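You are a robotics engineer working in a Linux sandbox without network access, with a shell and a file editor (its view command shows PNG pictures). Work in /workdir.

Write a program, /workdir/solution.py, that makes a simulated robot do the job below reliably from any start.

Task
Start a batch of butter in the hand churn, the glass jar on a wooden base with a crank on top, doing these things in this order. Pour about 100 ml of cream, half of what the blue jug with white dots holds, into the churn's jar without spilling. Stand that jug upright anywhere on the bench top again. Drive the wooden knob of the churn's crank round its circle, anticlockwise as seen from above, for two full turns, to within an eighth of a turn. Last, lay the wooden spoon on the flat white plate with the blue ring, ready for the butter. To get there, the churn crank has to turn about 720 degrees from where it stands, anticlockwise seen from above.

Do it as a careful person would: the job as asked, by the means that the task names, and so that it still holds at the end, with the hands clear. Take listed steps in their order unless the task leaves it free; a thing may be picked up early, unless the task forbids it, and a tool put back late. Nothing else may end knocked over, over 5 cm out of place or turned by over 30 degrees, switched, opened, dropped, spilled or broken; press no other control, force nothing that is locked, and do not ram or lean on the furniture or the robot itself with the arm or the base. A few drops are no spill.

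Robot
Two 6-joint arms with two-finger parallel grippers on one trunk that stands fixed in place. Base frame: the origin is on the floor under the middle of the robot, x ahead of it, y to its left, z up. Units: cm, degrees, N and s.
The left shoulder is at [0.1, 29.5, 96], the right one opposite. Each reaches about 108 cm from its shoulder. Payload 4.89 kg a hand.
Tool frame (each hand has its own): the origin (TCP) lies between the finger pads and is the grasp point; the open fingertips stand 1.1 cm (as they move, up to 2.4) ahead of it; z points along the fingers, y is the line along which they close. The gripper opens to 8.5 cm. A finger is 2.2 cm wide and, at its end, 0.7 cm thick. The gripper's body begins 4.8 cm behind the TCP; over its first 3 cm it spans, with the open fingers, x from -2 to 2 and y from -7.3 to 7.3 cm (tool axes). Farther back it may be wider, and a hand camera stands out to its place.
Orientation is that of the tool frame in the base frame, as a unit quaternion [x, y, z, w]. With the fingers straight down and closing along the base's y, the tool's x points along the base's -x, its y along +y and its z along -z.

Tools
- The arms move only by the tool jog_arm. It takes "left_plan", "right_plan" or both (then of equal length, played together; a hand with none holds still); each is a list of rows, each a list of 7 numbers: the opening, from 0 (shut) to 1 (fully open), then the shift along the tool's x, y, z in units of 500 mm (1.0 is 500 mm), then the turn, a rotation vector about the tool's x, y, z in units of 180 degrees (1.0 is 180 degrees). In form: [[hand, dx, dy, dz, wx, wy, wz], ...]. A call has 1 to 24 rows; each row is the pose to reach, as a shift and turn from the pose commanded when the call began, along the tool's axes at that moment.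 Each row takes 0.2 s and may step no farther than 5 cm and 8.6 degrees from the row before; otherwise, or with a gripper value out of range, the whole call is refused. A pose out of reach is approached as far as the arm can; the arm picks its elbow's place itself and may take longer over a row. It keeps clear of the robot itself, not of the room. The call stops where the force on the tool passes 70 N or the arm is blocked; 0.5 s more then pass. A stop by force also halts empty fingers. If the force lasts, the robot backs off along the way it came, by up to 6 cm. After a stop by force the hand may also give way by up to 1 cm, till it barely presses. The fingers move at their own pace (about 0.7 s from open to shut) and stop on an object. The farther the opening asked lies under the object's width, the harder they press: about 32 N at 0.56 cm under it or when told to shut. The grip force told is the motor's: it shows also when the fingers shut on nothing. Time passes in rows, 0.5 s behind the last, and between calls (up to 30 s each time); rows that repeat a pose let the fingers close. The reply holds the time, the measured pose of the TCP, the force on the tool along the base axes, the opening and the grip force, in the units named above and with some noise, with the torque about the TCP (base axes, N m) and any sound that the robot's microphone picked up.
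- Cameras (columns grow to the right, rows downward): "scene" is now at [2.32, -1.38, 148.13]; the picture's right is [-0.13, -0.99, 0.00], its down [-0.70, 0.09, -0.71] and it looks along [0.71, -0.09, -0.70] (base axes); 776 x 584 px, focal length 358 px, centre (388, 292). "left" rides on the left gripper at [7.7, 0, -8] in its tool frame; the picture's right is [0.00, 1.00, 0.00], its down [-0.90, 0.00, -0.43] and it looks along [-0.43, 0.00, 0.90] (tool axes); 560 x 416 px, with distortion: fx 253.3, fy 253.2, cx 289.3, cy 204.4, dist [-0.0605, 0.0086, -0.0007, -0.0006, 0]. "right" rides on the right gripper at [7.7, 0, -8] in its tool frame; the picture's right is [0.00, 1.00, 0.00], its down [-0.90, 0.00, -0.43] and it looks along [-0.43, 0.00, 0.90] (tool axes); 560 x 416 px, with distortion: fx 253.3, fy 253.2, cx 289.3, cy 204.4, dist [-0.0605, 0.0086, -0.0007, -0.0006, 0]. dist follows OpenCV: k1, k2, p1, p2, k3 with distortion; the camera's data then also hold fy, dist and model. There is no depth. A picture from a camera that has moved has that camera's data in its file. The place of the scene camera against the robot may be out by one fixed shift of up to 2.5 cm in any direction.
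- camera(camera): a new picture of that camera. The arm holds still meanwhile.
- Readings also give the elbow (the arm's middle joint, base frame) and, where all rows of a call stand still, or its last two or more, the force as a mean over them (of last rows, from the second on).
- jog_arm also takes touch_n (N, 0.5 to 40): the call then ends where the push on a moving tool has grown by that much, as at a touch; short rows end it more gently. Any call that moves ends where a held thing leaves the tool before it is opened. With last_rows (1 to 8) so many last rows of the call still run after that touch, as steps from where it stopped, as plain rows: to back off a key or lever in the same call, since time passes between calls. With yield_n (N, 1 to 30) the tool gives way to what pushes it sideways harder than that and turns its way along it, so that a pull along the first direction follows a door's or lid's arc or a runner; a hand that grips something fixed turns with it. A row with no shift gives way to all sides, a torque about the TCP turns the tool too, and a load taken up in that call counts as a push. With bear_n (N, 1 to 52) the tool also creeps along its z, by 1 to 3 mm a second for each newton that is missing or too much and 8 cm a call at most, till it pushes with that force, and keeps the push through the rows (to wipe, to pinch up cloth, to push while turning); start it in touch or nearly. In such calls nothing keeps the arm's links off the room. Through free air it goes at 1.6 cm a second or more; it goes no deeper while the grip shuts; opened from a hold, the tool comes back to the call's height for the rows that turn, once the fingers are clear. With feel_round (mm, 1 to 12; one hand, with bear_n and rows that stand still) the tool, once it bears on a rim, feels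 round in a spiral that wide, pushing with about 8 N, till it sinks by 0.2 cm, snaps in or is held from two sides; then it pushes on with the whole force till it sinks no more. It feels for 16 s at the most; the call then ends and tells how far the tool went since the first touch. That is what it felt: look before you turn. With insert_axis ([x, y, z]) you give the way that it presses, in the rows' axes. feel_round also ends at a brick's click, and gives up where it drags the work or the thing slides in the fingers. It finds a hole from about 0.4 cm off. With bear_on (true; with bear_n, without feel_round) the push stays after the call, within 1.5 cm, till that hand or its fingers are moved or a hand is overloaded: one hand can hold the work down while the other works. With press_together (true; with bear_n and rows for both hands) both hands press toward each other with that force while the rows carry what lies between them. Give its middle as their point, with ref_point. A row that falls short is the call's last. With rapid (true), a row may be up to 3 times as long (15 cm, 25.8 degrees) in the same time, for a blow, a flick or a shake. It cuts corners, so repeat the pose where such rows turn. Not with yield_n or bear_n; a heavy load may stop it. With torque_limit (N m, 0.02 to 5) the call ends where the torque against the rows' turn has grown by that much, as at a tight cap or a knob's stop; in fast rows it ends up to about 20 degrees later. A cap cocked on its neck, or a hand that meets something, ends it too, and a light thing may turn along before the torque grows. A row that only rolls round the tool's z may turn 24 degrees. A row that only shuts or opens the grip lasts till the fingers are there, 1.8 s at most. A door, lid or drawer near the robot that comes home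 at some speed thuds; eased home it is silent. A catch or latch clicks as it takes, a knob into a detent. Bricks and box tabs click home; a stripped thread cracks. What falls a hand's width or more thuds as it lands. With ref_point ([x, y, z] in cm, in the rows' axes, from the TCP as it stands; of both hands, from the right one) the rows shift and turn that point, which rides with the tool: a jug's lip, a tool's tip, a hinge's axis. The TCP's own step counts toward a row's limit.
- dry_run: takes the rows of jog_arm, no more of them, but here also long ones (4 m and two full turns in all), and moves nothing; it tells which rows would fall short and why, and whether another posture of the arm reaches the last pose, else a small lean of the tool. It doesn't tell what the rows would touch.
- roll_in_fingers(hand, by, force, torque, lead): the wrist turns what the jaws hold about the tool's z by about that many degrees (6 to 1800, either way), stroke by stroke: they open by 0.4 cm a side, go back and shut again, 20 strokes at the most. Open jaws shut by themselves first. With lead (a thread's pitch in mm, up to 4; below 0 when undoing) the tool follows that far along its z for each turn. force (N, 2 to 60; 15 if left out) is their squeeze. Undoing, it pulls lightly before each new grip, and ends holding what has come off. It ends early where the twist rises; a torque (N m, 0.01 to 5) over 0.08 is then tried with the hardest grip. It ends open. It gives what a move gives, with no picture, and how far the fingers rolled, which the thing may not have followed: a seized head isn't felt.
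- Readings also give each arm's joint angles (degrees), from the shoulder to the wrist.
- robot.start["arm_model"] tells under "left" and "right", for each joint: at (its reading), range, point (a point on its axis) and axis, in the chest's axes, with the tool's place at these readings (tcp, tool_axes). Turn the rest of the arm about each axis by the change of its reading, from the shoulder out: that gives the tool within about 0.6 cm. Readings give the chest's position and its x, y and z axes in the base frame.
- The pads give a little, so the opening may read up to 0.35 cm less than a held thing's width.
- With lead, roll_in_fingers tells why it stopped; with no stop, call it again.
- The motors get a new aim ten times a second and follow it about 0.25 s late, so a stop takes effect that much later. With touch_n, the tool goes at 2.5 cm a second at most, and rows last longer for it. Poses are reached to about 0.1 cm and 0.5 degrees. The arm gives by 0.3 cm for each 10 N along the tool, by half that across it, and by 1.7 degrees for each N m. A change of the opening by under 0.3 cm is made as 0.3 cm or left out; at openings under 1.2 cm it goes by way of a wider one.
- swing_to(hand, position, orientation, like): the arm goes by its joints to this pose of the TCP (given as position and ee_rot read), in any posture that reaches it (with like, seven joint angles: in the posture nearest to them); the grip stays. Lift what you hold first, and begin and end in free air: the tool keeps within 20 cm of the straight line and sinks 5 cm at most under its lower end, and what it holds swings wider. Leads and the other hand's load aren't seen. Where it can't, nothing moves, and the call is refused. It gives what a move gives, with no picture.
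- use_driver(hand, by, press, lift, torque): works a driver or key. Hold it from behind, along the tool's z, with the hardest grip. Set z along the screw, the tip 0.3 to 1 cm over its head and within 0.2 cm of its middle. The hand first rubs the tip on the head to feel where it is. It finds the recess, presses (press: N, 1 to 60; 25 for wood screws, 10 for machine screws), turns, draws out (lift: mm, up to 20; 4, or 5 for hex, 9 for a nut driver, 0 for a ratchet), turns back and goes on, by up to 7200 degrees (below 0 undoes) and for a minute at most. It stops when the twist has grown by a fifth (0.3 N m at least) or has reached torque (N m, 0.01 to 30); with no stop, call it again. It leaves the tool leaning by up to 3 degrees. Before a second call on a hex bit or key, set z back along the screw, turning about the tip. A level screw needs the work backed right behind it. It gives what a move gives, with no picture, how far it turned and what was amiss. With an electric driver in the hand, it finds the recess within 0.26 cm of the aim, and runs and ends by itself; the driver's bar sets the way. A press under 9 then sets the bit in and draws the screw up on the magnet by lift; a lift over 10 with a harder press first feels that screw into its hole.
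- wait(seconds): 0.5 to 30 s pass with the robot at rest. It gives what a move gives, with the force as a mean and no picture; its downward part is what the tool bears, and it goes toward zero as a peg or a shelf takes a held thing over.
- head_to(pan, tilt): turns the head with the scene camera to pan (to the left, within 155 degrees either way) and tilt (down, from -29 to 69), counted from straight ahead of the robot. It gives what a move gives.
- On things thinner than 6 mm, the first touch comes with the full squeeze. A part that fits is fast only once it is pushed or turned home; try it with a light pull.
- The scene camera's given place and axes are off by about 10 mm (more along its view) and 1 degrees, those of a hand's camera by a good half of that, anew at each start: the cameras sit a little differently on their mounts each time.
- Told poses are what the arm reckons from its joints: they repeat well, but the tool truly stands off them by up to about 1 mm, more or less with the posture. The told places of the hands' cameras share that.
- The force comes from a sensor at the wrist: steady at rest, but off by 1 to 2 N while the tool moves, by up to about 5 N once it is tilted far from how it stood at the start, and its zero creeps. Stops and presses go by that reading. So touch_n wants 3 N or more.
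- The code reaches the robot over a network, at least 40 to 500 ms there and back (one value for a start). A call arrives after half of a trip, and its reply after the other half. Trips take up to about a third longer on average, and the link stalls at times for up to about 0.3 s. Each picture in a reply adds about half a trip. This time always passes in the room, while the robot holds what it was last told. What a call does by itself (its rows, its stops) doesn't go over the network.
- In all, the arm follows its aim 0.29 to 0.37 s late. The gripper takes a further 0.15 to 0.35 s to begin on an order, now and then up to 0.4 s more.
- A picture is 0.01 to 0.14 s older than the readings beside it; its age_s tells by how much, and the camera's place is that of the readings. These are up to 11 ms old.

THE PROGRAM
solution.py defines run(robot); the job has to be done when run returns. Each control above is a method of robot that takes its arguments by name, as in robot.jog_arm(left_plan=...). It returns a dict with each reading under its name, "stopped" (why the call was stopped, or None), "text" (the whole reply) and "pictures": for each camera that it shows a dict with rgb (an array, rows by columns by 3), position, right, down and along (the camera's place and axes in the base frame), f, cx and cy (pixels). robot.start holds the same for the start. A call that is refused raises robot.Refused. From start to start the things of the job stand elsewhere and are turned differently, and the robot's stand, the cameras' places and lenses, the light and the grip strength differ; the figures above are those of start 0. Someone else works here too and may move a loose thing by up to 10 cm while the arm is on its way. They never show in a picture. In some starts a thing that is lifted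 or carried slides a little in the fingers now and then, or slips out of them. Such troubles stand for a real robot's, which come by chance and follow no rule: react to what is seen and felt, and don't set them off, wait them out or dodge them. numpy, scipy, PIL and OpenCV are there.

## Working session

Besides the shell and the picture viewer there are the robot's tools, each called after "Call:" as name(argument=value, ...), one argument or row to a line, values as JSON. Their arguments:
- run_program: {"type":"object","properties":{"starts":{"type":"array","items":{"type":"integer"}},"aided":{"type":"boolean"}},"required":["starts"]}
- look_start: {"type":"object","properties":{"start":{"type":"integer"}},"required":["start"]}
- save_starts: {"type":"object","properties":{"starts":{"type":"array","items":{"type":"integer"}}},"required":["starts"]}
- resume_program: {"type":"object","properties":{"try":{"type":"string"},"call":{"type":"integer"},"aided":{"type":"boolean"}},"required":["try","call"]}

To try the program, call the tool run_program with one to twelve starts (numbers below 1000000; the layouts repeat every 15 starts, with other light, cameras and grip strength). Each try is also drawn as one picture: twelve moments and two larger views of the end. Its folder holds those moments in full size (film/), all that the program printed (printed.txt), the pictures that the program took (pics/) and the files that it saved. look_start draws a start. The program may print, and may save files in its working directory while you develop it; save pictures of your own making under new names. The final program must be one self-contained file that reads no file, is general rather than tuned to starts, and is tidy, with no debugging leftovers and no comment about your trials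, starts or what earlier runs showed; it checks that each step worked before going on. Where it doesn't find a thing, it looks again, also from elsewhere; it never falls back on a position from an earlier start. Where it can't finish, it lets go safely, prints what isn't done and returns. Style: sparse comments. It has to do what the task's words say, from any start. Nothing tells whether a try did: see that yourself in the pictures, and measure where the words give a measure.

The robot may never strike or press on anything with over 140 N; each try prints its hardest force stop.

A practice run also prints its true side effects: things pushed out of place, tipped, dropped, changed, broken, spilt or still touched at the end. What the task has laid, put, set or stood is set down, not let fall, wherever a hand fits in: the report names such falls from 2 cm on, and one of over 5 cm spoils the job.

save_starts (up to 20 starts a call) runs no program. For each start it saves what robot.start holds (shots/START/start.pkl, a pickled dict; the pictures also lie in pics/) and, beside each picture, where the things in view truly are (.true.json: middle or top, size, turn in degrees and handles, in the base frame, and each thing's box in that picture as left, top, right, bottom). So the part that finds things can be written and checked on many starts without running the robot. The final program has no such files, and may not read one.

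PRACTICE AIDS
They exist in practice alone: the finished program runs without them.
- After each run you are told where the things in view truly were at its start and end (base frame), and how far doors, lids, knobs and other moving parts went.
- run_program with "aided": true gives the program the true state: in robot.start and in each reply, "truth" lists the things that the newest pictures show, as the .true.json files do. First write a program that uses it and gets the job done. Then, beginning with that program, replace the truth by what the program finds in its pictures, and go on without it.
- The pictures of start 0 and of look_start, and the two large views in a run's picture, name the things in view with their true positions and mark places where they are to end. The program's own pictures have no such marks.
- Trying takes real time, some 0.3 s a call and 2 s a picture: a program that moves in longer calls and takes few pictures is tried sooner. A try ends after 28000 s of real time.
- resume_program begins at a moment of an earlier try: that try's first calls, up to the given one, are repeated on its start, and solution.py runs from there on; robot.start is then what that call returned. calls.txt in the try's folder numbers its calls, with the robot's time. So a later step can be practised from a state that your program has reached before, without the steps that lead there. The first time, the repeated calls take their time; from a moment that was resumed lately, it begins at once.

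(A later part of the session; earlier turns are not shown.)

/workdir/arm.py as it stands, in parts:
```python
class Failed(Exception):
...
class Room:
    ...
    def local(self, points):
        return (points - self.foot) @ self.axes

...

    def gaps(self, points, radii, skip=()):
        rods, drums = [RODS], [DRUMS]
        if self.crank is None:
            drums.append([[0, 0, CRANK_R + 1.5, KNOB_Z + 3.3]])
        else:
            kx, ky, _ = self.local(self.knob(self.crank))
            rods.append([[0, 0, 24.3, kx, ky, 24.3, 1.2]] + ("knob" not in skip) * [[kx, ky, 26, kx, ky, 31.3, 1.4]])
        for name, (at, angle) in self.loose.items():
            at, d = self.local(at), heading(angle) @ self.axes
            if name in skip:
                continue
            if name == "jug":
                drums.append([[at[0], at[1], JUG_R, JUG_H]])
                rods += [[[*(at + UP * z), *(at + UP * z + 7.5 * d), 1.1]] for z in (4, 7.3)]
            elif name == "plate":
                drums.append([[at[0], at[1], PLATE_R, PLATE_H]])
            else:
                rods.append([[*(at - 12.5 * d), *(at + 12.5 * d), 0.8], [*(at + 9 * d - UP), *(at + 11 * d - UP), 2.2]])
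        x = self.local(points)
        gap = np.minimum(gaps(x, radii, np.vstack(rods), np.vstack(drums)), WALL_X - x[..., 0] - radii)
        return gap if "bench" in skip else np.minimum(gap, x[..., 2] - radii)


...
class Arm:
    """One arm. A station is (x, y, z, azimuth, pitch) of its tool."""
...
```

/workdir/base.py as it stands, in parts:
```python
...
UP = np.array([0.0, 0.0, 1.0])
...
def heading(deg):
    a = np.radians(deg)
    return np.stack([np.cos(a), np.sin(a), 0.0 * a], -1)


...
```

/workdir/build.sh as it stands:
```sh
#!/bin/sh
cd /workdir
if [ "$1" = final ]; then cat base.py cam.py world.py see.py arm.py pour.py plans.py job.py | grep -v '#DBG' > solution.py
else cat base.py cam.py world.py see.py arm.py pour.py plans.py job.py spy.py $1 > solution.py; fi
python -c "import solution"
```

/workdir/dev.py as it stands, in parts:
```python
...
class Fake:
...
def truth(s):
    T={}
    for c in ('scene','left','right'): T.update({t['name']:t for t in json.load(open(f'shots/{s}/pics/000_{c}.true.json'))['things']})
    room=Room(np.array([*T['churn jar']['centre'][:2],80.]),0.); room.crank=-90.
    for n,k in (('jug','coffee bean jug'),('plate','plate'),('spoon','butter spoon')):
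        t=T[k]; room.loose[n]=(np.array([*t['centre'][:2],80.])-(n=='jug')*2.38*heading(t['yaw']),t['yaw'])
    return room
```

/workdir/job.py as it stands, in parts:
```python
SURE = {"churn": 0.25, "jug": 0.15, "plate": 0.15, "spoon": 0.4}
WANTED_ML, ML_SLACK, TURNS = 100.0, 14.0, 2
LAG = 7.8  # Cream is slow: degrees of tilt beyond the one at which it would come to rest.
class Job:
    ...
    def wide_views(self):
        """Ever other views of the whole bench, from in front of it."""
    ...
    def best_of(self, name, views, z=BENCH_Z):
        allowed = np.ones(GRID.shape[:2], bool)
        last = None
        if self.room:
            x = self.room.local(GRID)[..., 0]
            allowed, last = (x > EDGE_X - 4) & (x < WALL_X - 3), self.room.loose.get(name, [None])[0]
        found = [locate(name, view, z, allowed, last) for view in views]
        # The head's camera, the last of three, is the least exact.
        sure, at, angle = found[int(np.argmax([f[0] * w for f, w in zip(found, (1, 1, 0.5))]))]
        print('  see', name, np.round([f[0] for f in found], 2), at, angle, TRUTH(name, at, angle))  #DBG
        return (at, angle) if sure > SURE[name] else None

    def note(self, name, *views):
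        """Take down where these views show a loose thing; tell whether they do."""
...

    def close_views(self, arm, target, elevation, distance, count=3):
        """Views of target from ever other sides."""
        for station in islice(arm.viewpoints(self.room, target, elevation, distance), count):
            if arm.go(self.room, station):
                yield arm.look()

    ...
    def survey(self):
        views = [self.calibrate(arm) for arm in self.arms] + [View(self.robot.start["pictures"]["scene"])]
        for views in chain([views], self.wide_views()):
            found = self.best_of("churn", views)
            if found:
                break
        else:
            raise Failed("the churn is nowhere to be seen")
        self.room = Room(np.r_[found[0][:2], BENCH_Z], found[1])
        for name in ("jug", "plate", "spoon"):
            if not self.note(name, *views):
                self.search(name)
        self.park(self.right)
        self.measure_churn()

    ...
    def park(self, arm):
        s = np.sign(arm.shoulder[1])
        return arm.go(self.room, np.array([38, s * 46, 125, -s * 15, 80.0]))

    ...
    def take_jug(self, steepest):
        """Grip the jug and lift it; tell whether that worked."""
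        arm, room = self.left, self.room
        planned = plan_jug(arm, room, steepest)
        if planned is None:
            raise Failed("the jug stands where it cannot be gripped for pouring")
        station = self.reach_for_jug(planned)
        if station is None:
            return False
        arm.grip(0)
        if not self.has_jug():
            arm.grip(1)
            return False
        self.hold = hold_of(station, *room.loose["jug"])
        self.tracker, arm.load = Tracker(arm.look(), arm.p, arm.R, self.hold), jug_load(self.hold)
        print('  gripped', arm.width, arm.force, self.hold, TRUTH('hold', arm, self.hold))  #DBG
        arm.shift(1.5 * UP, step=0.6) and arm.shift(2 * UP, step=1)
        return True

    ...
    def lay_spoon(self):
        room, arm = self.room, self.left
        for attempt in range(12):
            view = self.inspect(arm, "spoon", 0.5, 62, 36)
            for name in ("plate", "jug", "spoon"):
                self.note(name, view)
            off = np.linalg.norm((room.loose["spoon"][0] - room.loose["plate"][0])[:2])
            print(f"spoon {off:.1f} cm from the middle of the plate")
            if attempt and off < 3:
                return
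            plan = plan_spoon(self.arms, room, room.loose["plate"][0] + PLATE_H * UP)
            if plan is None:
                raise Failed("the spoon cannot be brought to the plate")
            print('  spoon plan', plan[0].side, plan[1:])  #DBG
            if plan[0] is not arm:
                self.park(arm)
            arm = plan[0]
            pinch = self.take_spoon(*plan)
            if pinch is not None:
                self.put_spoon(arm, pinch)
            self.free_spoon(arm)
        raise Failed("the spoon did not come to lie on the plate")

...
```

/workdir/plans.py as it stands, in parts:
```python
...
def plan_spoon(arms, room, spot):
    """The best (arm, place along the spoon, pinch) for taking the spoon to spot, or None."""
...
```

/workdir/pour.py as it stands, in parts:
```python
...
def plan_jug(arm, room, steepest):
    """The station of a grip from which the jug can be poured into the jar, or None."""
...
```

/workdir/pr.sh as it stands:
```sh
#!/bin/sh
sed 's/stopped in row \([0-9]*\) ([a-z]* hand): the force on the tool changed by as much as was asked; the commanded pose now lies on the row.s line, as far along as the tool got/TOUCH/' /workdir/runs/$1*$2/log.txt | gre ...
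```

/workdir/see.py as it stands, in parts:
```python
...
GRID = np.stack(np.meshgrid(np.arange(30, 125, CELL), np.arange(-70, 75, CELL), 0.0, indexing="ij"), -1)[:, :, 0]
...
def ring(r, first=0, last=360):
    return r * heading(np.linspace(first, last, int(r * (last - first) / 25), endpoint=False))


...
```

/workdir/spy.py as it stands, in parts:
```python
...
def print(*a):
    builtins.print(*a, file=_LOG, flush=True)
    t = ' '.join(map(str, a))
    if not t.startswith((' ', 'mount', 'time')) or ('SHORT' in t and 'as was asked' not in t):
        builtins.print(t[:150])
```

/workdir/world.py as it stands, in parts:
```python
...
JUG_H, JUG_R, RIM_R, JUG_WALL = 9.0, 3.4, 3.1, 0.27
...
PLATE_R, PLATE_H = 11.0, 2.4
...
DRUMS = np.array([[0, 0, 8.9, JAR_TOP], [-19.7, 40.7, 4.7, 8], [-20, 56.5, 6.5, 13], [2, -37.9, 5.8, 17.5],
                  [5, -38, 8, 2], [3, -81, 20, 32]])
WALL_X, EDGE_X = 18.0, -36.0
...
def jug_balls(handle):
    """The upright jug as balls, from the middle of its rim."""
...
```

```bash
cd /workdir && ./pr.sh 018 _start12 | tail -22; echo; for s in 5 10 11 12 13 14; do echo == $s; ./pr.sh 018 _start$s | grep -E "see jug|level|hold|stood|lowest|pour|gripped" | cut -c1-170; done
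```

```text
  see jug [0.28] [66.3   5.03 79.99] -1.1700220050610763 ERR [-0.13  0.04] 166.8 z 80.0 tilt 0
  level score 0.96
  level 3.3712868707323924 102.8445445231971 ERR [-0.13  0.04] 0.0 z 80.0 tilt 0
93 ml of 196 ml poured
time 76.8
  crank -89.25355470182254 0.925 TRUE now 0.0
  crank -89.06846728606575 0.875 TRUE now 0.0
  knob (-20, 42) 2.64 [0.78 1.07 0.1 ] [-0.04 -0.07 -0.05]
  leg 146 2.68 [ 3.7  0.1 -0.8] [ 0.08  0.08 -0.04] TRUE now 143.4
  leg 281 2.68 [ 0.9  6.7 -0.7] [ 0.08  0.27 -0.01] TRUE now 286.6
  leg 431 2.64 [ 1.5 -2.  -1.2] [ 0.08 -0.09  0.  ] TRUE now 431.8
  leg 579 2.68 [ 0.  10.3 -0.8] [ 0.08  0.41 -0.01] TRUE now 574.1
  leg 718 2.64 [-2.8  0.5 -0.4] [-0.09 -0.1   0.  ] TRUE now 718.7
  crank -90.20391441115291 0.925 TRUE now 719.0
crank turned by 719 degrees
time 144.7
  see spoon [0.87] [70.23 27.73 79.99] 92.78567882580103 ERR [-0.27 -0.07] -0.2 z 80.0 tilt 0
  see plate [0.18] [86.02  7.65 79.99] 1.310250235047467e-12 ERR [17.32 34.35] -72.0 z 80.0 tilt 0
  see jug [0.4] [66.11  5.22 79.98] -2.877452907609251 ERR [-0.32  0.23] 165.1 z 80.0 tilt 0
  see spoon [0.87] [70.23 27.73 79.99] 92.78567882580103 ERR [-0.27 -0.07] -0.2 z 80.0 tilt 0
spoon 25.6 cm from the middle of the plate
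Stopped: the spoon cannot be brought to the plate. Not done: laying the spoon on the plate.

== 5
  see jug [0.43 0.06 0.31] [84.92 23.49 79.99] 0.18414101610878708 ERR [ 0.64 -0.01] -35.8 z 80.0 tilt 0
  see jug [0.26] [84.43 23.39 79.96] 0.34436709444090297 ERR [ 0.16 -0.11] -35.7 z 80.0 tilt 0
  level score 0.7
  level 6.022242789278395 204.9063473872182 ERR [ 0.16 -0.11] 3.0 z 80.0 tilt 0
  see jug [0.45] [84.35 23.35 80.09] 2.331072441230525 ERR [ 0.07 -0.15] -33.7 z 80.0 tilt 0
  see jug [0.37] [84.19 23.38 80.13] -2.9605051639671407 ERR [-0.08 -0.13] -39.0 z 80.0 tilt 0
  see jug [0.23] [84.25 23.26 79.94] 1.8210172141387888 ERR [-0.03 -0.24] -34.2 z 80.0 tilt 0
  gripped 7.08 [-2.83 -0.84  1.04] (40.0, array([-2.57, -0.  , -1.76]), 49.0) TRUE rim [-2.61  0.06 -1.65] tilt 0 handle 46
  hold 7.08 [ 0.01  0.03 -0.01  0.07  0.52 -0.21] 0.99 TRUE rim [-2.61  0.05 -1.7 ] tilt 1 handle 46
  pour (-60, -40, array([90.33,  7.84, 98.3 ])) 46.45280784285389 72.59897151635066
  hold 7.08 [-0.05 -0.05 -0.01 -0.01  0.25 -1.11] 0.93 TRUE rim [-2.58  0.06 -1.61] tilt 0 handle 46
  hold 7.08 [-0.13 -0.01  0.01  0.17 -0.29  0.16] 0.92 TRUE rim [-1.46  2.14 -2.39] tilt 32 handle 48
  hold 7.0 [-0.21 -0.11  0.06  0.22 -1.83 -5.87] 0.9 TRUE rim [-2.57  0.01 -1.7 ] tilt 2 handle 41
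  hold 7.0 [-0.18 -0.03 -0.    1.07 -1.09 -3.7 ] 0.96 TRUE rim [-2.59  0.07 -1.6 ] tilt 1 handle 41
  stood TOUCH [0.05 0.   0.12] [-2.  -1.5  1.1]
  hold 7.0 [-0.05 -0.04  0.01  1.19 -0.47 -4.02] 0.97 TRUE rim [-2.55  0.02 -1.6 ] tilt 1 handle 41
  lowest 80.06754480227852
  see jug [0.31] [84.46 23.28 79.96] 0.024024059599147662 ERR [ 0.23 -0.13] -30.0 z 80.0 tilt 0
  level score 0.53
  level 3.7344785705554 116.8274249663829 ERR [ 0.23 -0.13] 3.0 z 80.0 tilt 0
88 ml of 205 ml poured
  see jug [0.46] [84.92 23.16 80.  ] -0.021666393264543116 ERR [ 0.68 -0.25] -30.0 z 80.0 tilt 0
  see jug [0.] None None 
== 10
  see jug [0.31 0.36 0.52] [52.25 39.98 79.99] 0.29039772386386775 ERR [-0.08 -0.04] 130.3 z 80.0 tilt 0
  see jug [0.23] [52.29 40.02 79.95] 0.4196664164815016 ERR [-0.04  0.  ] 130.4 z 80.0 tilt 0
  level score 0.64
  level 5.859795668600337 198.65213324111298 ERR [-0.04  0.  ] 1.0 z 80.0 tilt 0
  see jug [0.31] [52.3  39.96 79.94] 1.187189467218412 ERR [-0.03 -0.06] 131.2 z 80.0 tilt 0
  see jug [0.35] [52.28 39.91 79.96] 2.032534851881252 ERR [-0.05 -0.12] 132.0 z 80.0 tilt 0
  see jug [0.24] [52.26 40.01 79.97] 3.548162167209327 ERR [-0.07 -0.01] 133.5 z 80.0 tilt 0
  gripped 7.17 [ 1.06  0.14 -0.83] (68.0, array([-1.3 ,  0.  , -2.82]), 201.0) TRUE rim [-1.4   0.05 -2.8 ] tilt 0 handle -160
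  hold 7.17 [-0.03 -0.   -0.01  0.08  0.03 -0.01] 0.99 TRUE rim [-1.39  0.02 -2.84] tilt 0 handle -160
  pour (-45, -90, array([82.  ,  9.07, 98.3 ])) 47.97386042304389 73.39215161310042
  hold 7.17 [-0.27  0.01 -0.17 -1.32 -2.57  3.65] 0.82 TRUE rim [-1.2   0.04 -2.65] tilt 2 handle 204
  pour (-45, -60, array([80.  ,  8.07, 98.3 ])) 47.97386042304389 73.39215161310042
  hold 7.17 [-0.27  0.01 -0.15 -0.9  -2.29  3.02] 0.85 TRUE rim [-1.1  -0.06 -2.7 ] tilt 0 handle 203
  hold 7.17 [-0.23 -0.09 -0.16 -1.   -2.31  2.01] 0.87 TRUE rim [ 0.81  2.02 -3.04] tilt 34 handle 212
  hold 7.17 [-0.33 -0.05 -0.14 -1.01 -2.49  2.31] 0.78 TRUE rim [-1.    0.   -2.73] tilt 0 handle 203
  hold 7.07 [-0.39 -0.04 -0.18 -0.63 -3.85  7.77] 0.76 TRUE rim [-0.96  0.05 -2.65] tilt 2 handle -152
  stood TOUCH [-0.03 -0.03  0.08] [ 0.8  0.1 -2.7]
  hold 7.07 [-0.29 -0.01 -0.19 -0.99 -3.03  7.95] 0.75 TRUE rim [-0.93 -0.03 -2.7 ] tilt 1 handle -152
  lowest 80.0130955820044
  see jug [0.25] [52.36 39.92 79.95] 1.2671490172747708 ERR [-0.04 -0.  ] 127.3 z 80.0 tilt 0
  level score 0.53
  level 3.316946626142812 100.75244510649826 ERR [-0.04 -0.  ] 3.0 z 80.0 tilt 0
98 ml of 199 ml poured
  see jug [0.] None None 
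  see jug [0.18] [52.15 40.   80.  ] 1.3401496237040549 ERR [-0.25  0.07] 127.3 z 80.0 tilt 0
  see jug [0.] None None 
== 11
  see jug [0.29 0.46 0.48] [54.24 34.99 79.99] -0.365147051226014 ERR [0.5  0.01] -69.4 z 80.0 tilt 0
  see jug [0.22] [53.81 35.05 79.94] -0.7766715863250964 ERR [0.07 0.07] -69.8 z 80.0 tilt 0
  level score 0.44
  level 5.8535639275446165 198.41221121046772 ERR [0.07 0.07] 0.0 z 80.0 tilt 0
  see jug [0.44] [53.67 35.01 79.98] -3.0494638892003714 ERR [-0.08  0.03] -72.0 z 80.0 tilt 0
  see jug [0.39] [53.65 34.97 79.93] 1.5937965723057954 ERR [-0.1  -0.01] -67.4 z 80.0 tilt 0
  see jug [0.25] [53.73 35.01 79.77] 2.6695320374733145 ERR [-0.01  0.03] -66.3 z 80.0 tilt 0
  gripped 7.16 [-1.19  0.66 -3.19] (40.0, array([-2.57, -0.  , -1.76]), 49.0) TRUE rim [-2.64  0.02 -1.6 ] tilt 0 handle 50
  hold 7.16 [ 0.   -0.05 -0.01 -0.16  0.38 -0.17] 0.99 TRUE rim [-2.62 -0.01 -1.61] tilt 0 handle 50
  pour (-45, -60, array([84.99, 18.02, 98.3 ])) 48.030243359926764 73.42267072924203
  hold 6.89 [-1.32 -0.29  0.12  0.49 -4.22 -6.8 ] 0.65 TRUE rim [-2.22 -0.   -2.05] tilt 1 handle 38
  pour (-45, -60, array([84.99, 18.02, 98.3 ])) 48.030243359926764 73.42267072924203
  hold 6.85 [-1.34 -0.27  0.16  0.44 -4.26 -6.08] 0.65 TRUE rim [-1.99 -0.02 -2.18] tilt 3 handle 38
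  hold 6.85 [-1.14 -0.16  0.14 -0.38 -2.5  -3.41] 0.67 TRUE rim [-0.07  1.67 -2.81] tilt 36 handle 46
  hold 6.85 [-1.3  -0.28  0.14  0.53 -4.49 -6.32] 0.66 TRUE rim [-1.92 -0.   -2.15] tilt 3 handle 37
  hold 6.85 [-1.07 -0.18  0.06  1.51 -3.5  -9.  ] 0.77 TRUE rim [-1.9  -0.02 -2.14] tilt 1 handle 37
  stood TOUCH [ 0.03 -0.01  0.42] [-0.5  0.2 -3.6]
  hold 6.85 [-1.04 -0.15  0.13  1.54 -3.57 -7.88] 0.76 TRUE rim [-1.86 -0.03 -2.23] tilt 0 handle 37
  lowest 80.3573637950105
  see jug [0.23] [54.18 35.57 79.94] 0.6178600481736092 ERR [ 0.06 -0.01] -62.4 z 80.0 tilt 0
  level score 0.34
  level 2.9528954088931165 86.73647324238497 ERR [ 0.06 -0.01] 3.0 z 80.0 tilt 0
112 ml of 198 ml poured
  see jug [0.02] [54.22 35.51 80.  ] 0.04238335649915326 ERR [ 0.1  -0.07] -63.0 z 80.0 tilt 0
  see jug [0.] None None 
== 12
  see jug [0.46 0.41 0.53] [65.68  4.91 79.99] 0.5824141962459086 ERR [-0.75  0.06] 169.6 z 80.0 tilt 0
  see jug [0.26] [66.22  4.99 79.99] 1.8562297987750855 ERR [-0.21  0.13] 170.9 z 80.0 tilt 0
  level score 0.87
  level 5.796170809619211 196.2025761703396 ERR [-0.21  0.13] 1.0 z 80.0 tilt 0
  see jug [0.39] [66.2   4.97 80.  ] -1.1506777966591941 ERR [-0.24  0.11] 167.8 z 80.0 tilt 0
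  see jug [0.38] [66.15  4.97 80.02] 2.2778976813969516 ERR [-0.28  0.12] 171.3 z 80.0 tilt 0
  see jug [0.32] [66.29  4.96 80.03] 4.123527599785669 ERR [-0.14  0.1 ] 173.1 z 80.0 tilt 0
  gripped 7.16 [ 0.44  1.26 -0.81] (68.0, array([-1.3 ,  0.  , -2.82]), 202.0) TRUE rim [-1.55 -0.01 -2.7 ] tilt 0 handle -159
  hold 7.16 [ 0.01  0.01 -0.01  0.13  0.11  0.14] 0.99 TRUE rim [-1.54  0.02 -2.73] tilt 0 handle -159
  pour (-45, -90, array([81.73, 14.01, 98.3 ])) 48.54036280295212 73.70374582784333
  hold 7.16 [ 0.02 -0.11 -0.04 -0.52 -0.46 -0.04] 0.89 TRUE rim [-1.56 -0.04 -2.68] tilt 1 handle 201
  hold 7.16 [ 0.02 -0.08  0.03 -0.48 -1.01 -0.66] 0.92 TRUE rim [ 0.49  2.1  -3.15] tilt 34 handle 211
  hold 7.12 [-0.05 -0.1   0.   -1.19 -2.48  2.76] 0.8 TRUE rim [-1.48  0.07 -2.54] tilt 2 handle 205
  hold 7.12 [-0.02  0.03 -0.03 -0.13 -1.5   3.36] 0.85 TRUE rim [-1.38  0.03 -2.74] tilt 0 handle -156
  stood TOUCH [-0.04 -0.    0.08] [-0.3  1.5 -0.5]
  hold 7.12 [ 0.03  0.04 -0.04 -0.06 -1.76  3.5 ] 0.85 TRUE rim [-1.4   0.07 -2.71] tilt 0 handle -155
  lowest 80.02256410770727
  see jug [0.28] [66.3   5.03 79.99] -1.1700220050610763 ERR [-0.13  0.04] 166.8 z 80.0 tilt 0
  level score 0.96
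  level 3.3712868707323924 102.8445445231971 ERR [-0.13  0.04] 0.0 z 80.0 tilt 0
93 ml of 196 ml poured
  see jug [0.4] [66.11  5.22 79.98] -2.877452907609251 ERR [-0.32  0.23] 165.1 z 80.0 tilt 0
== 13
  see jug [0.42 0.36 0.38] [75.54 25.25 79.99] 0.01741831518613801 ERR [-0.11 -0.24] -10.0 z 80.0 tilt 0
  see jug [0.25] [75.7  25.46 79.95] -0.27880661242049687 ERR [ 0.05 -0.02] -10.3 z 80.0 tilt 0
  level score 0.45
  level 5.839912514983205 197.8866318268534 ERR [ 0.05 -0.02] -1.0 z 80.0 tilt 0
  see jug [0.46] [75.65 25.45 80.05] 2.2545687565440318 ERR [-0.01 -0.04] -7.7 z 80.0 tilt 0
  see jug [0.36] [75.53 25.5  80.  ] 1.6469044816000693 ERR [-0.12  0.02] -8.4 z 80.0 tilt 0
  see jug [0.28] [75.69 25.48 79.85] 3.507606142711386 ERR [ 0.03 -0.01] -6.5 z 80.0 tilt 0
  gripped 6.99 [ 0.67  0.35 -0.5 ] (40.0, array([-2.57, -0.  , -1.76]), 29.0) TRUE rim [-2.62  0.   -1.68] tilt 0 handle 30
  hold 6.99 [-0.01  0.   -0.01 -0.07  0.84 -0.13] 0.99 TRUE rim [-2.64  0.11 -1.68] tilt 0 handle 30
  pour (-60, -40, array([89.95, 12.89, 98.3 ])) 48.151579353231526 73.48952669160205
  hold 6.99 [-0.02 -0.11 -0.04  0.16  0.28 -1.47] 0.93 TRUE rim [-2.66 -0.03 -1.63] tilt 0 handle 30
  hold 6.99 [-0.1  -0.06  0.05  0.57 -0.31 -0.59] 0.92 TRUE rim [-1.24  2.22 -2.12] tilt 34 handle 35
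  hold 6.92 [ 0.12 -0.06 -0.03 -0.34  0.93  1.27] 0.92 TRUE rim [-2.64  0.08 -1.6 ] tilt 1 handle 33
  hold 6.92 [ 0.14  0.05 -0.03 -1.05  1.9   2.48] 0.96 TRUE rim [-2.69  0.   -1.54] tilt 1 handle 33
  stood TOUCH [-0.01 -0.01  0.03] [ 0.7  0.5 -1.7]
  hold 6.92 [ 0.15  0.07  0.01 -1.09  0.86  2.49] 0.98 TRUE rim [-2.72  0.05 -1.53] tilt 0 handle 33
  lowest 79.96966661436888
  see jug [0.26] [75.73 25.39 79.95] 2.7129995772363387 ERR [ 0.05 -0.08] -10.3 z 80.0 tilt 0
  level score 0.23
  level 3.426821440763916 104.98262546941078 ERR [ 0.05 -0.08] 2.0 z 80.0 tilt 0
93 ml of 198 ml poured
  see jug [0.52] [75.42 25.29 79.98] -1.1520263188662296 ERR [-0.27 -0.18] -14.2 z 80.0 tilt 0
  see jug [0.] None None 
== 14
  see jug [0.46 0.27 0.5 ] [70.45 29.14 79.99] 0.32032791966512153 ERR [-0.84 -0.19] 157.3 z 80.0 tilt 0
  see jug [0.28] [71.13 29.32 79.96] 0.4006203269425927 ERR [-0.16 -0.01] 157.4 z 80.0 tilt 0
  level score 0.9
  level 5.78599768065185 195.8109107050962 ERR [-0.16 -0.01] 1.0 z 80.0 tilt 0
  see jug [0.35] [71.02 29.25 79.96] 0.03633293744342814 ERR [-0.27 -0.08] 157.0 z 80.0 tilt 0
  see jug [0.37] [71.21 29.26 79.94] -3.9614163064823016 ERR [-0.08 -0.07] 153.0 z 80.0 tilt 0
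  see jug [0.23] [70.98 29.26 80.08] -4.72599379705143 ERR [-0.32 -0.07] 152.3 z 80.0 tilt 0
  gripped 7.12 [-0.43 -0.42  0.19] (68.0, array([-1.3 ,  0.  , -2.82]), 204.0) TRUE rim [-1.37  0.1  -2.83] tilt 0 handle -156
  hold 7.12 [ 0.01  0.01 -0.04  0.03  0.15  0.07] 1.0 TRUE rim [-1.37  0.07 -2.82] tilt 0 handle -156
  pour (-45, -60, array([84.68,  7.99, 98.3 ])) 48.63078324132942 73.75356736274061
  hold 7.12 [-0.12 -0.01 -0.07  0.03 -0.05 -0.64] 0.92 TRUE rim [-1.35 -0.02 -2.79] tilt 0 handle 204
  hold 7.12 [-0.08 -0.08 -0.08 -0.03 -0.16 -0.63] 0.94 TRUE rim [ 0.65  2.06 -3.15] tilt 35 handle 213
  hold 7.12 [-0.22 -0.05 -0.06 -0.04 -1.15  1.85] 0.88 TRUE rim [-1.31  0.   -2.78] tilt 1 handle 206
  hold 7.04 [-0.22 -0.05 -0.13 -0.03 -1.88  6.46] 0.88 TRUE rim [-1.2   0.09 -2.75] tilt 1 handle -150
  hold 7.04 [-0.28 -0.03 -0.1  -0.06 -1.84  6.53] 0.88 TRUE rim [-1.04  0.06 -2.84] tilt 0 handle -150
  stood TOUCH [ 0.08  0.01 -0.06] [-0.1 -0.6  0.1]
  hold 7.04 [-0.27 -0.04 -0.1   0.04 -1.88  6.62] 0.89 TRUE rim [-1.06  0.03 -2.85] tilt 0 handle -151
  lowest 79.96124117348154
  see jug [0.27] [71.23 29.29 79.95] 0.5658963910595316 ERR [-0.16 -0.07] 151.6 z 80.0 tilt 0
  level score 0.65
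  level 3.1935497789127387 96.00166648814043 ERR [-0.16 -0.07] 1.0 z 80.0 tilt 0
100 ml of 196 ml poured
  see jug [0.47] [70.96 29.3  79.98] 1.260743774886148 ERR [-0.42 -0.05] 152.3 z 80.0 tilt 0
  see jug [0.] None None 
```

```bash
cd /workdir && for s in 5 10 11 12 13 14; do echo == $s; ./pr.sh 018 _start$s | grep -E "see plate|see spoon|spoon|touch|laid|pinched" | cut -c1-150; done; grep -h "see plate" runs/01[47]*/log.txt | cut -c1-120
```

```text
== 5
  see plate [0.68 0.8  0.63] [ 69.06 -33.51  80.03] -6.705426338639592e-12 ERR [-0.14  0.39] 119.0 z 80.0 tilt 0
  see spoon [0.78 0.64 0.73] [59.83 33.71 79.99] 105.77223796516304 ERR [ 0.53 -0.09] -0.2 z 80.0 tilt 0
  see spoon [0.82] [59.64 33.7  79.98] 105.75728690952405 ERR [ 0.34 -0.1 ] -0.2 z 80.0 tilt 0
  see plate [0.09] [99.87  0.86 80.  ] 1.975471036478231e-11 ERR [30.67 34.76] 119.0 z 80.0 tilt 0
  see spoon [0.82] [59.64 33.7  79.98] 105.75728690952405 ERR [ 0.34 -0.1 ] -0.2 z 80.0 tilt 0
spoon 67.9 cm from the middle of the plate
  spoon plan left (1, array([ 59.12,  35.56,  82.45, -74.24,  60.  ]))
  see spoon [0.44] [59.53 33.39 80.03] 105.84347791910895 ERR [ 0.23 -0.41] -0.2 z 80.0 tilt 0
  see spoon [0.57] [59.43 33.54 80.02] 105.77451093931255 ERR [ 0.13 -0.26] -0.2 z 80.0 tilt 0
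  touch TOUCH [0.08 0.06 0.16] [-0.8  0.2  1.4]
  pinched 1.21 [-0.57 -0.26  0.49]
  see plate [0.31] [ 69.14 -33.88  80.07] 5.5430350947693116e-11 ERR [-0.06  0.02] 119.0 z 80.0 tilt 0
  laid TOUCH [0.11 0.02 0.  ] [-0.6  0.3  1.5]
  see spoon [0.69] [ 70.3  -33.8   80.01] 105.60727357521634 ERR [ 1.1 -0.7] -0.4 z 82.4 tilt 0
  see spoon [0.93] [ 69.51 -33.61  82.29] 105.45028830859508 ERR [ 0.31 -0.51] -0.5 z 82.4 tilt 0
  see plate [0.35] [ 69.24 -34.06  80.09] 6.446218141456763e-11 ERR [ 0.04 -0.16] 119.0 z 80.0 tilt 0
  see spoon [0.69] [ 70.3  -33.8   80.01] 105.60727357521634 ERR [ 1.1 -0.7] -0.4 z 82.4 tilt 0
  see spoon [0.93] [ 69.51 -33.61  82.29] 105.45028830859508 ERR [ 0.31 -0.51] -0.5 z 82.4 tilt 0
spoon 0.5 cm from the middle of the plate
== 10
  see plate [0.86 0.92 0.2 ] [ 62.12 -23.92  80.04] 5.110779210518719e-12 ERR [-0.18 -0.02] 119.0 z 80.0 tilt 0
  see spoon [0.85 0.84 0.85] [57.02  2.08 80.  ] 351.3876800571547 ERR [-0.18  0.28] 0.4 z 80.0 tilt 0
  see spoon [0.91] [57.09  2.02 79.99] 351.72365767288704 ERR [-0.11  0.22] 0.7 z 80.0 tilt 0
  see plate [0.61] [ 62.24 -23.27  80.02] 3.129668570172866e-11 ERR [-0.06  0.63] 119.0 z 80.0 tilt 0
  see spoon [0.91] [57.09  2.02 79.99] 351.72365767288704 ERR [-0.11  0.22] 0.7 z 80.0 tilt 0
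spoon 25.8 cm from the middle of the plate
  spoon plan right (1, array([58.08,  1.87, 82.26, -8.28, 90.  ]))
  see spoon [0.92] [57.14  1.79 80.  ] 351.20592685059876 ERR [-0.06 -0.01] 0.2 z 80.0 tilt 0
  see spoon [0.8] [57.19  1.76 79.99] 351.1287006701319 ERR [-0.01 -0.04] 0.1 z 80.0 tilt 0
  touch TOUCH [ 0.04 -0.03  0.09] [0.  0.8 0.7]
  pinched 1.19 [0.19 0.88 0.54]
  see spoon [0.88] [57.02  1.54 80.01] 349.8366851589987 ERR [-0.08  0.04] -0.2 z 80.0 tilt 0
  see plate [0.52] [ 62.08 -23.68  80.11] -1.7015832899020946e-11 ERR [-0.22  0.22] 119.0 z 80.0 tilt 0
  see spoon [0.88] [57.02  1.54 80.01] 349.8366851589987 ERR [-0.08  0.04] -0.2 z 80.0 tilt 0
spoon 25.7 cm from the middle of the plate
  spoon plan right (1, array([ 58.  ,   1.36,  82.26, -10.16,  90.  ]))
  see spoon [0.88] [57.07  1.48 80.  ] 349.77157529623446 ERR [-0.03 -0.02] -0.2 z 80.0 tilt 0
  see spoon [0.8] [57.18  1.45 79.99] 349.5631066422715 ERR [ 0.08 -0.05] -0.4 z 80.0 tilt 0
  touch TOUCH [-0.05 -0.    0.09] [-0.1 -0.2  0.9]
  pinched 1.19 [0.05 0.41 0.76]
  see plate [0.27] [ 62.18 -23.88  80.08] -1.5923161593983635e-11 ERR [-0.12  0.02] 119.0 z 80.0 tilt 0
  laid TOUCH [ 0.02  0.   -0.  ] [-0.1  1.   0.1]
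  see spoon [0.8] [ 64.24 -23.39  80.01] 349.5034720679013 ERR [2.24 0.21] -0.5 z 82.4 tilt 0
  see spoon [0.89] [ 62.04 -23.61  82.28] 349.4404552125729 ERR [ 0.04 -0.01] -0.6 z 82.4 tilt 0
  see plate [0.53] [ 62.09 -23.94  80.1 ] 8.286087129345305e-11 ERR [-0.21 -0.04] 118.0 z 80.0 tilt 0
  see spoon [0.8] [ 64.24 -23.39  80.01] 349.5034720679013 ERR [2.24 0.21] -0.5 z 82.4 tilt 0
  see spoon [0.89] [ 62.04 -23.61  82.28] 349.4404552125729 ERR [ 0.04 -0.01] -0.6 z 82.4 tilt 0
spoon 0.3 cm from the middle of the plate
== 11
  see plate [0.58 0.58 0.19] [ 62.84 -15.87  80.02] 1.926403773400984e-11 ERR [-0.06 -0.07] -126.0 z 80.0 tilt 0
  see spoon [0.7  0.76 0.66] [72.13 21.85 80.  ] 78.79150109706254 ERR [ 0.63 -0.05] -0.2 z 80.0 tilt 0
  see spoon [0.84] [71.53 21.84 79.98] 78.45635397985623 ERR [ 0.03 -0.06] -0.5 z 80.0 tilt 0
  see plate [0.3] [ 62.82 -15.32  80.02] -7.416124339274746e-12 ERR [-0.08  0.48] -126.0 z 80.0 tilt 0
  see spoon [0.84] [71.53 21.84 79.98] 78.45635397985623 ERR [ 0.03 -0.06] -0.5 z 80.0 tilt 0
spoon 38.2 cm from the middle of the plate
  spoon plan left (1, array([  71.86,   23.44,   82.46, -101.54,   70.  ]))
  see spoon [0.49] [71.54 21.78 79.99] 78.64871378039817 ERR [ 0.04 -0.12] -0.4 z 80.0 tilt 0
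  see spoon [0.6] [71.53 21.81 80.03] 78.55208997119085 ERR [ 0.03 -0.09] -0.4 z 80.0 tilt 0
  touch TOUCH [0.01 0.   0.07] [-0.5 -0.6  0.3]
  pinched 1.2 [-0.66 -0.48  0.2 ]
  see plate [0.32] [ 62.97 -15.55  79.98] 1.6474883030161488e-10 ERR [0.07 0.25] -126.0 z 80.0 tilt 0
  laid TOUCH [-0.1   0.03 -0.05] [-0.7 -1.   0.6]
  see spoon [0.73] [ 63.91 -15.21  80.  ] 78.09033529485974 ERR [ 1.11 -0.01] -0.9 z 82.4 tilt 0
  see spoon [0.9] [ 62.8  -15.3   82.26] 77.9561782273986 ERR [ 0.  -0.1] -1.0 z 82.4 tilt 0
  see plate [0.5] [ 62.84 -15.67  80.05] 3.73495020533086e-12 ERR [-0.06  0.13] -126.0 z 80.0 tilt 0
  see spoon [0.73] [ 63.91 -15.21  80.  ] 78.09033529485974 ERR [ 1.11 -0.01] -0.9 z 82.4 tilt 0
  see spoon [0.9] [ 62.8  -15.3   82.26] 77.9561782273986 ERR [ 0.  -0.1] -1.0 z 82.4 tilt 0
spoon 0.4 cm from the middle of the plate
== 12
  see plate [0.54 0.9  0.25] [ 68.52 -26.69  80.04] 8.213416187821587e-11 ERR [-0.18  0.01] -72.0 z 80.0 tilt 0
  see spoon [0.29 0.74 0.71] [70.45 27.68 80.  ] 92.56588323485137 ERR [-0.05 -0.12] -0.4 z 80.0 tilt 0
  see spoon [0.87] [70.23 27.73 79.99] 92.78567882580103 ERR [-0.27 -0.07] -0.2 z 80.0 tilt 0
  see plate [0.18] [86.02  7.65 79.99] 1.310250235047467e-12 ERR [17.32 34.35] -72.0 z 80.0 tilt 0
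  see spoon [0.87] [70.23 27.73 79.99] 92.78567882580103 ERR [-0.27 -0.07] -0.2 z 80.0 tilt 0
spoon 25.6 cm from the middle of the plate
Stopped: the spoon cannot be brought to the plate. Not done: laying the spoon on the plate.
== 13
  see plate [0.64 0.96 0.83] [ 69.72 -13.96  80.04] 1.1355939904226827e-10 ERR [-0.28  0.04] 102.0 z 80.0 tilt 0
  see spoon [0.89 0.5  0.77] [62.83 12.13 80.  ] -0.057369874653393244 ERR [-0.17 -0.17] -0.1 z 80.0 tilt 0
  see spoon [0.93] [62.84 12.25 79.99] 0.053765111407174423 ERR [-0.16 -0.05] 0.1 z 80.0 tilt 0
  see plate [0.52] [ 69.75 -13.76  80.04] 3.479590484304804e-11 ERR [-0.25  0.24] 102.0 z 80.0 tilt 0
  see spoon [0.93] [62.84 12.25 79.99] 0.053765111407174423 ERR [-0.16 -0.05] 0.1 z 80.0 tilt 0
spoon 26.9 cm from the middle of the plate
  spoon plan left (1, array([63.51, 12.25, 82.4 ,  0.05, 80.  ]))
  see spoon [0.79] [62.84 12.26 80.  ] -0.02596352950028603 ERR [-0.16 -0.04] -0.0 z 80.0 tilt 0
  see spoon [0.73] [62.9  12.29 79.99] -0.08638715552076817 ERR [-0.1  -0.01] -0.1 z 80.0 tilt 0
  touch TOUCH [ 0.03 -0.01  0.06] [-0.2 -0.1  1.4]
  pinched 1.18 [-0.22  0.05  0.69]
  see plate [0.34] [ 69.87 -14.    79.96] -2.625682152470223e-13 ERR [-0.13  0.  ] 102.0 z 80.0 tilt 0
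  laid TOUCH [ 0.08 -0.02  0.38] [0.2 0.  0.9]
  see spoon [0.83] [ 71.68 -14.71  80.  ] -0.35589565967611864 ERR [ 1.88 -0.91] -0.4 z 82.4 tilt 0
  see spoon [0.91] [ 69.81 -13.83  82.25] -0.26825902295738197 ERR [ 0.01 -0.03] -0.3 z 82.4 tilt 0
  see plate [0.48] [ 69.82 -13.94  80.04] -2.1928092333113975e-11 ERR [-0.18  0.06] 102.0 z 80.0 tilt 0
  see spoon [0.83] [ 71.68 -14.71  80.  ] -0.35589565967611864 ERR [ 1.88 -0.91] -0.4 z 82.4 tilt 0
  see spoon [0.91] [ 69.81 -13.83  82.25] -0.26825902295738197 ERR [ 0.01 -0.03] -0.3 z 82.4 tilt 0
spoon 0.1 cm from the middle of the plate
== 14
  see plate [0.44 0.82 0.4 ] [ 74.84 -24.19  80.03] -3.474673449348513e-11 ERR [-0.56  0.21] 84.0 z 80.0 tilt 0
  see spoon [0.82 0.51 0.78] [64.35  9.67 80.  ] 353.30651038177496 ERR [-0.65 -0.13] 0.3 z 80.0 tilt 0
  see spoon [0.87] [64.68  9.91 79.98] 353.4469591019596 ERR [-0.32  0.11] 0.4 z 80.0 tilt 0
  see plate [0.42] [ 74.65 -23.68  79.99] -3.205981169717689e-11 ERR [-0.75  0.72] 84.0 z 80.0 tilt 0
  see spoon [0.87] [64.68  9.91 79.98] 353.4469591019596 ERR [-0.32  0.11] 0.4 z 80.0 tilt 0
spoon 35.0 cm from the middle of the plate
  spoon plan right (1, array([ 65.99,   9.76,  82.4 ,  -6.55, 100.  ]))
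  see spoon [0.93] [64.86  9.9  79.97] 353.5772150152113 ERR [-0.14  0.1 ] 0.6 z 80.0 tilt 0
  see spoon [0.88] [64.84  9.87 79.99] 353.60640678689094 ERR [-0.16  0.07] 0.6 z 80.0 tilt 0
  touch TOUCH [0.04 0.01 0.14] [ 0.9 -0.4  1.1]
  pinched 1.2 [ 0.37 -0.44  0.75]
  see plate [0.31] [ 75.27 -24.47  80.  ] 8.198436049533617e-12 ERR [-0.13 -0.07] 84.0 z 80.0 tilt 0
  laid TOUCH [ 0.01  0.1  -0.03] [ 0.1 -0.2  1.3]
  see spoon [0.79] [ 76.13 -22.28  80.  ] 68.74846605980166 ERR [1.43 1.12] -0.3 z 82.4 tilt 0
  see spoon [0.9] [ 74.57 -23.44  82.25] 68.69240614861003 ERR [-0.13 -0.04] -0.3 z 82.4 tilt 0
  see plate [0.47] [ 75.08 -24.36  80.02] 2.1461169667368315e-11 ERR [-0.32  0.04] 84.0 z 80.0 tilt 0
  see spoon [0.79] [ 76.13 -22.28  80.  ] 68.74846605980166 ERR [1.43 1.12] -0.3 z 82.4 tilt 0
  see spoon [0.9] [ 74.57 -23.44  82.25] 68.69240614861003 ERR [-0.13 -0.04] -0.3 z 82.4 tilt 0
spoon 1.1 cm from the middle of the plate
  see plate [0.86 0.92 0.2 ] [ 62.12 -23.92  80.04] 5.110779210518719e-12 ERR [-0.18 -0.02] 119.0 z 80.0 tilt 0
  see plate [0.68 0.8  0.63] [ 69.06 -33.51  80.03] -6.705426338639592e-12 ERR [-0.14  0.39] 119.0 z 80.0 tilt 0
  see plate [0.08] [99.86  0.9  80.  ] -1.4590396494588104e-11 ERR [30.66 34.8 ] 119.0 z 80.0 tilt 0
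  see plate [0.41 0.77 0.15] [73.39 -8.85 80.04] 1.0980810439566433e-11 ERR [-0.21 -0.25] -179.0 z 80.0 tilt 0
  see plate [0.6] [73.58 -8.47 80.04] 2.631164939729519e-11 ERR [-0.02  0.13] -179.0 z 80.0 tilt 0
  see plate [0.22 0.82 0.46] [ 88.54 -12.1   80.04] 6.155314186761105e-11 ERR [-0.16 -0.1 ] -79.0 z 80.0 tilt 0
  see plate [0.77] [ 88.52 -11.72  80.06] 8.048171559129303e-11 ERR [-0.18  0.28] -79.0 z 80.0 tilt 0
  see plate [0.89 0.67 0.17] [61.01 -6.52 80.04] 5.2638620546011004e-11 ERR [0.01 0.28] -25.0 z 80.0 tilt 0
  see plate [0.82] [61.06 -6.41 80.04] -1.2867605915303618e-11 ERR [0.06 0.39] -25.0 z 80.0 tilt 0
  see plate [0.05 0.7  0.45] [ 81.35 -29.58  80.01] -4.421907490165167e-12 ERR [-0.55 -0.28] -103.0 z 80.0 tilt 0
  see plate [0.25] [99.73  8.04 80.01] -9.646302245012493e-12 ERR [17.83 37.34] -103.0 z 80.0 tilt 0
```

```bash
cd /workdir && python - <<'EOF'
def edit(f,pairs):
    s=open(f).read()
    for a,b in pairs:
        assert s.count(a)==1,(f,s.count(a),a)
        s=s.replace(a,b)
    open(f,'w').write(s)
edit('arm.py',[('''    def gaps(self, points, radii, skip=()):
''','''    def vacant(self, points, radius):
        """Where on the bench a loose thing of this radius can have its middle."""
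        x = self.local(points)
        apart = np.linalg.norm(x[..., None, :2] - DRUMS[:, :2], axis=-1) - DRUMS[:, 2]
        return (x[..., 0] > EDGE_X - 4) & (x[..., 0] < WALL_X - 3) & (apart.min(-1) > radius - 2)

    def gaps(self, points, radii, skip=()):
''')])
edit('job.py',[('''        allowed = np.ones(GRID.shape[:2], bool)
        last = None
        if self.room:
            x = self.room.local(GRID)[..., 0]
            allowed, last = (x > EDGE_X - 4) & (x < WALL_X - 3), self.room.loose.get(name, [None])[0]
''','''        allowed, last = np.ones(GRID.shape[:2], bool), None
        if name in LOOSE:
            allowed, last = self.room.vacant(GRID, LOOSE[name]), self.room.loose.get(name, [None])[0]
        if last is not None and len(views) == 1:
            allowed &= np.linalg.norm((GRID - last)[..., :2], axis=-1) < 25
'''),
('''WANTED_ML, ML_SLACK''','''LOOSE = {"jug": JUG_R, "plate": PLATE_R, "spoon": 0.6}
WANTED_ML, ML_SLACK'''),
('''    def close_views(''','''    def review(self):
        """Take down all loose things anew."""
        views = next(self.wide_views())
        for name in LOOSE:
            self.note(name, *views)
        self.park(self.right)

    def close_views('''),
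('''        for name in ("jug", "plate", "spoon"):
            if not self.note(name, *views):''','''        for name in LOOSE:
            if not self.note(name, *views):'''),
('''            for name in ("plate", "jug", "spoon"):
''','''            for name in LOOSE:
'''),
])
EOF
cat > t4.py <<'EOF'
from dev import *
import sys,time
what=sys.argv[1]
rng=np.random.default_rng(1)
bad=0;n=0
for s in range(15):
    F=Fake(s); arms=Arm(F,'left'),Arm(F,'right')
    for k in range(8):
        room=truth(s)
        at,ang=room.loose[what]
        for _ in range(200):
            d=rng.uniform(4,10)*heading(rng.uniform(0,360)); a2=ang+rng.uniform(-20,20)
            if what=='jug': B=jug_balls(a2)+[*(at+d+UP*JUG_H),0]
            elif what=='spoon': B=np.c_[at+d+np.outer(np.linspace(-12.5,12.5,15),heading(a2))+UP*.5,np.full(15,.8)]
            else: B=np.c_[at+d+ring(10.3)+UP*1.5,np.full(len(ring(10.3)),.8)]
            if room.gaps(B[:,:3],B[:,3],(what,'bench')).min()>1.0 and room.local(B[:,:3])[:,0].min()>EDGE_X: break
        else: continue
        room.loose[what]=(at+d,a2)
        t=time.time()
        ok=(plan_jug(arms[0],room,73) if what=='jug' else plan_spoon(arms,room,room.loose['plate'][0]+PLATE_H*UP)) is not None
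        n+=1
        if not ok: bad+=1; print(s,'none',what,room.local(at+d),round(a2),'abs',at+d,round(time.time()-t,1),flush=True)
print(what,bad,n)
EOF
(OMP_NUM_THREADS=1 python t4.py jug > /tmp/j.txt &  OMP_NUM_THREADS=1 python t4.py spoon > /tmp/s.txt; OMP_NUM_THREADS=1 python t4.py plate > /tmp/p.txt; wait); cat /tmp/j.txt /tmp/s.txt /tmp/p.txt
```

```text
jug 0 120
spoon 0 120
plate 0 120
```

```bash
cd /workdir && python - <<'EOF'
def edit(f,pairs):
    s=open(f).read()
    for a,b in pairs:
        assert s.count(a)==1,(f,s.count(a),a)
        s=s.replace(a,b)
    open(f,'w').write(s)
edit('job.py',[('''        if planned is None:
            raise Failed("the jug stands where it cannot be gripped for pouring")
''','''        if planned is None:
            print("no grip on the jug from which it can be poured")
            self.review()
            return False
'''),
('''            if plan is None:
                raise Failed("the spoon cannot be brought to the plate")
''','''            if plan is None:
                print("no way to bring the spoon to the plate")
                self.review()
                continue
'''),
])
EOF
cat > ex6.py <<'EOF'

def PICK(job, steps):
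    def wide():
        for views in job.wide_views():
            for name in LOOSE:
                print('wide', name, job.note(name, *views))
        job.review()
    return steps[:1] + [("wide", wide)] + steps[3:]
EOF
./build.sh ex6.py && echo ok
```

```text
ok
```

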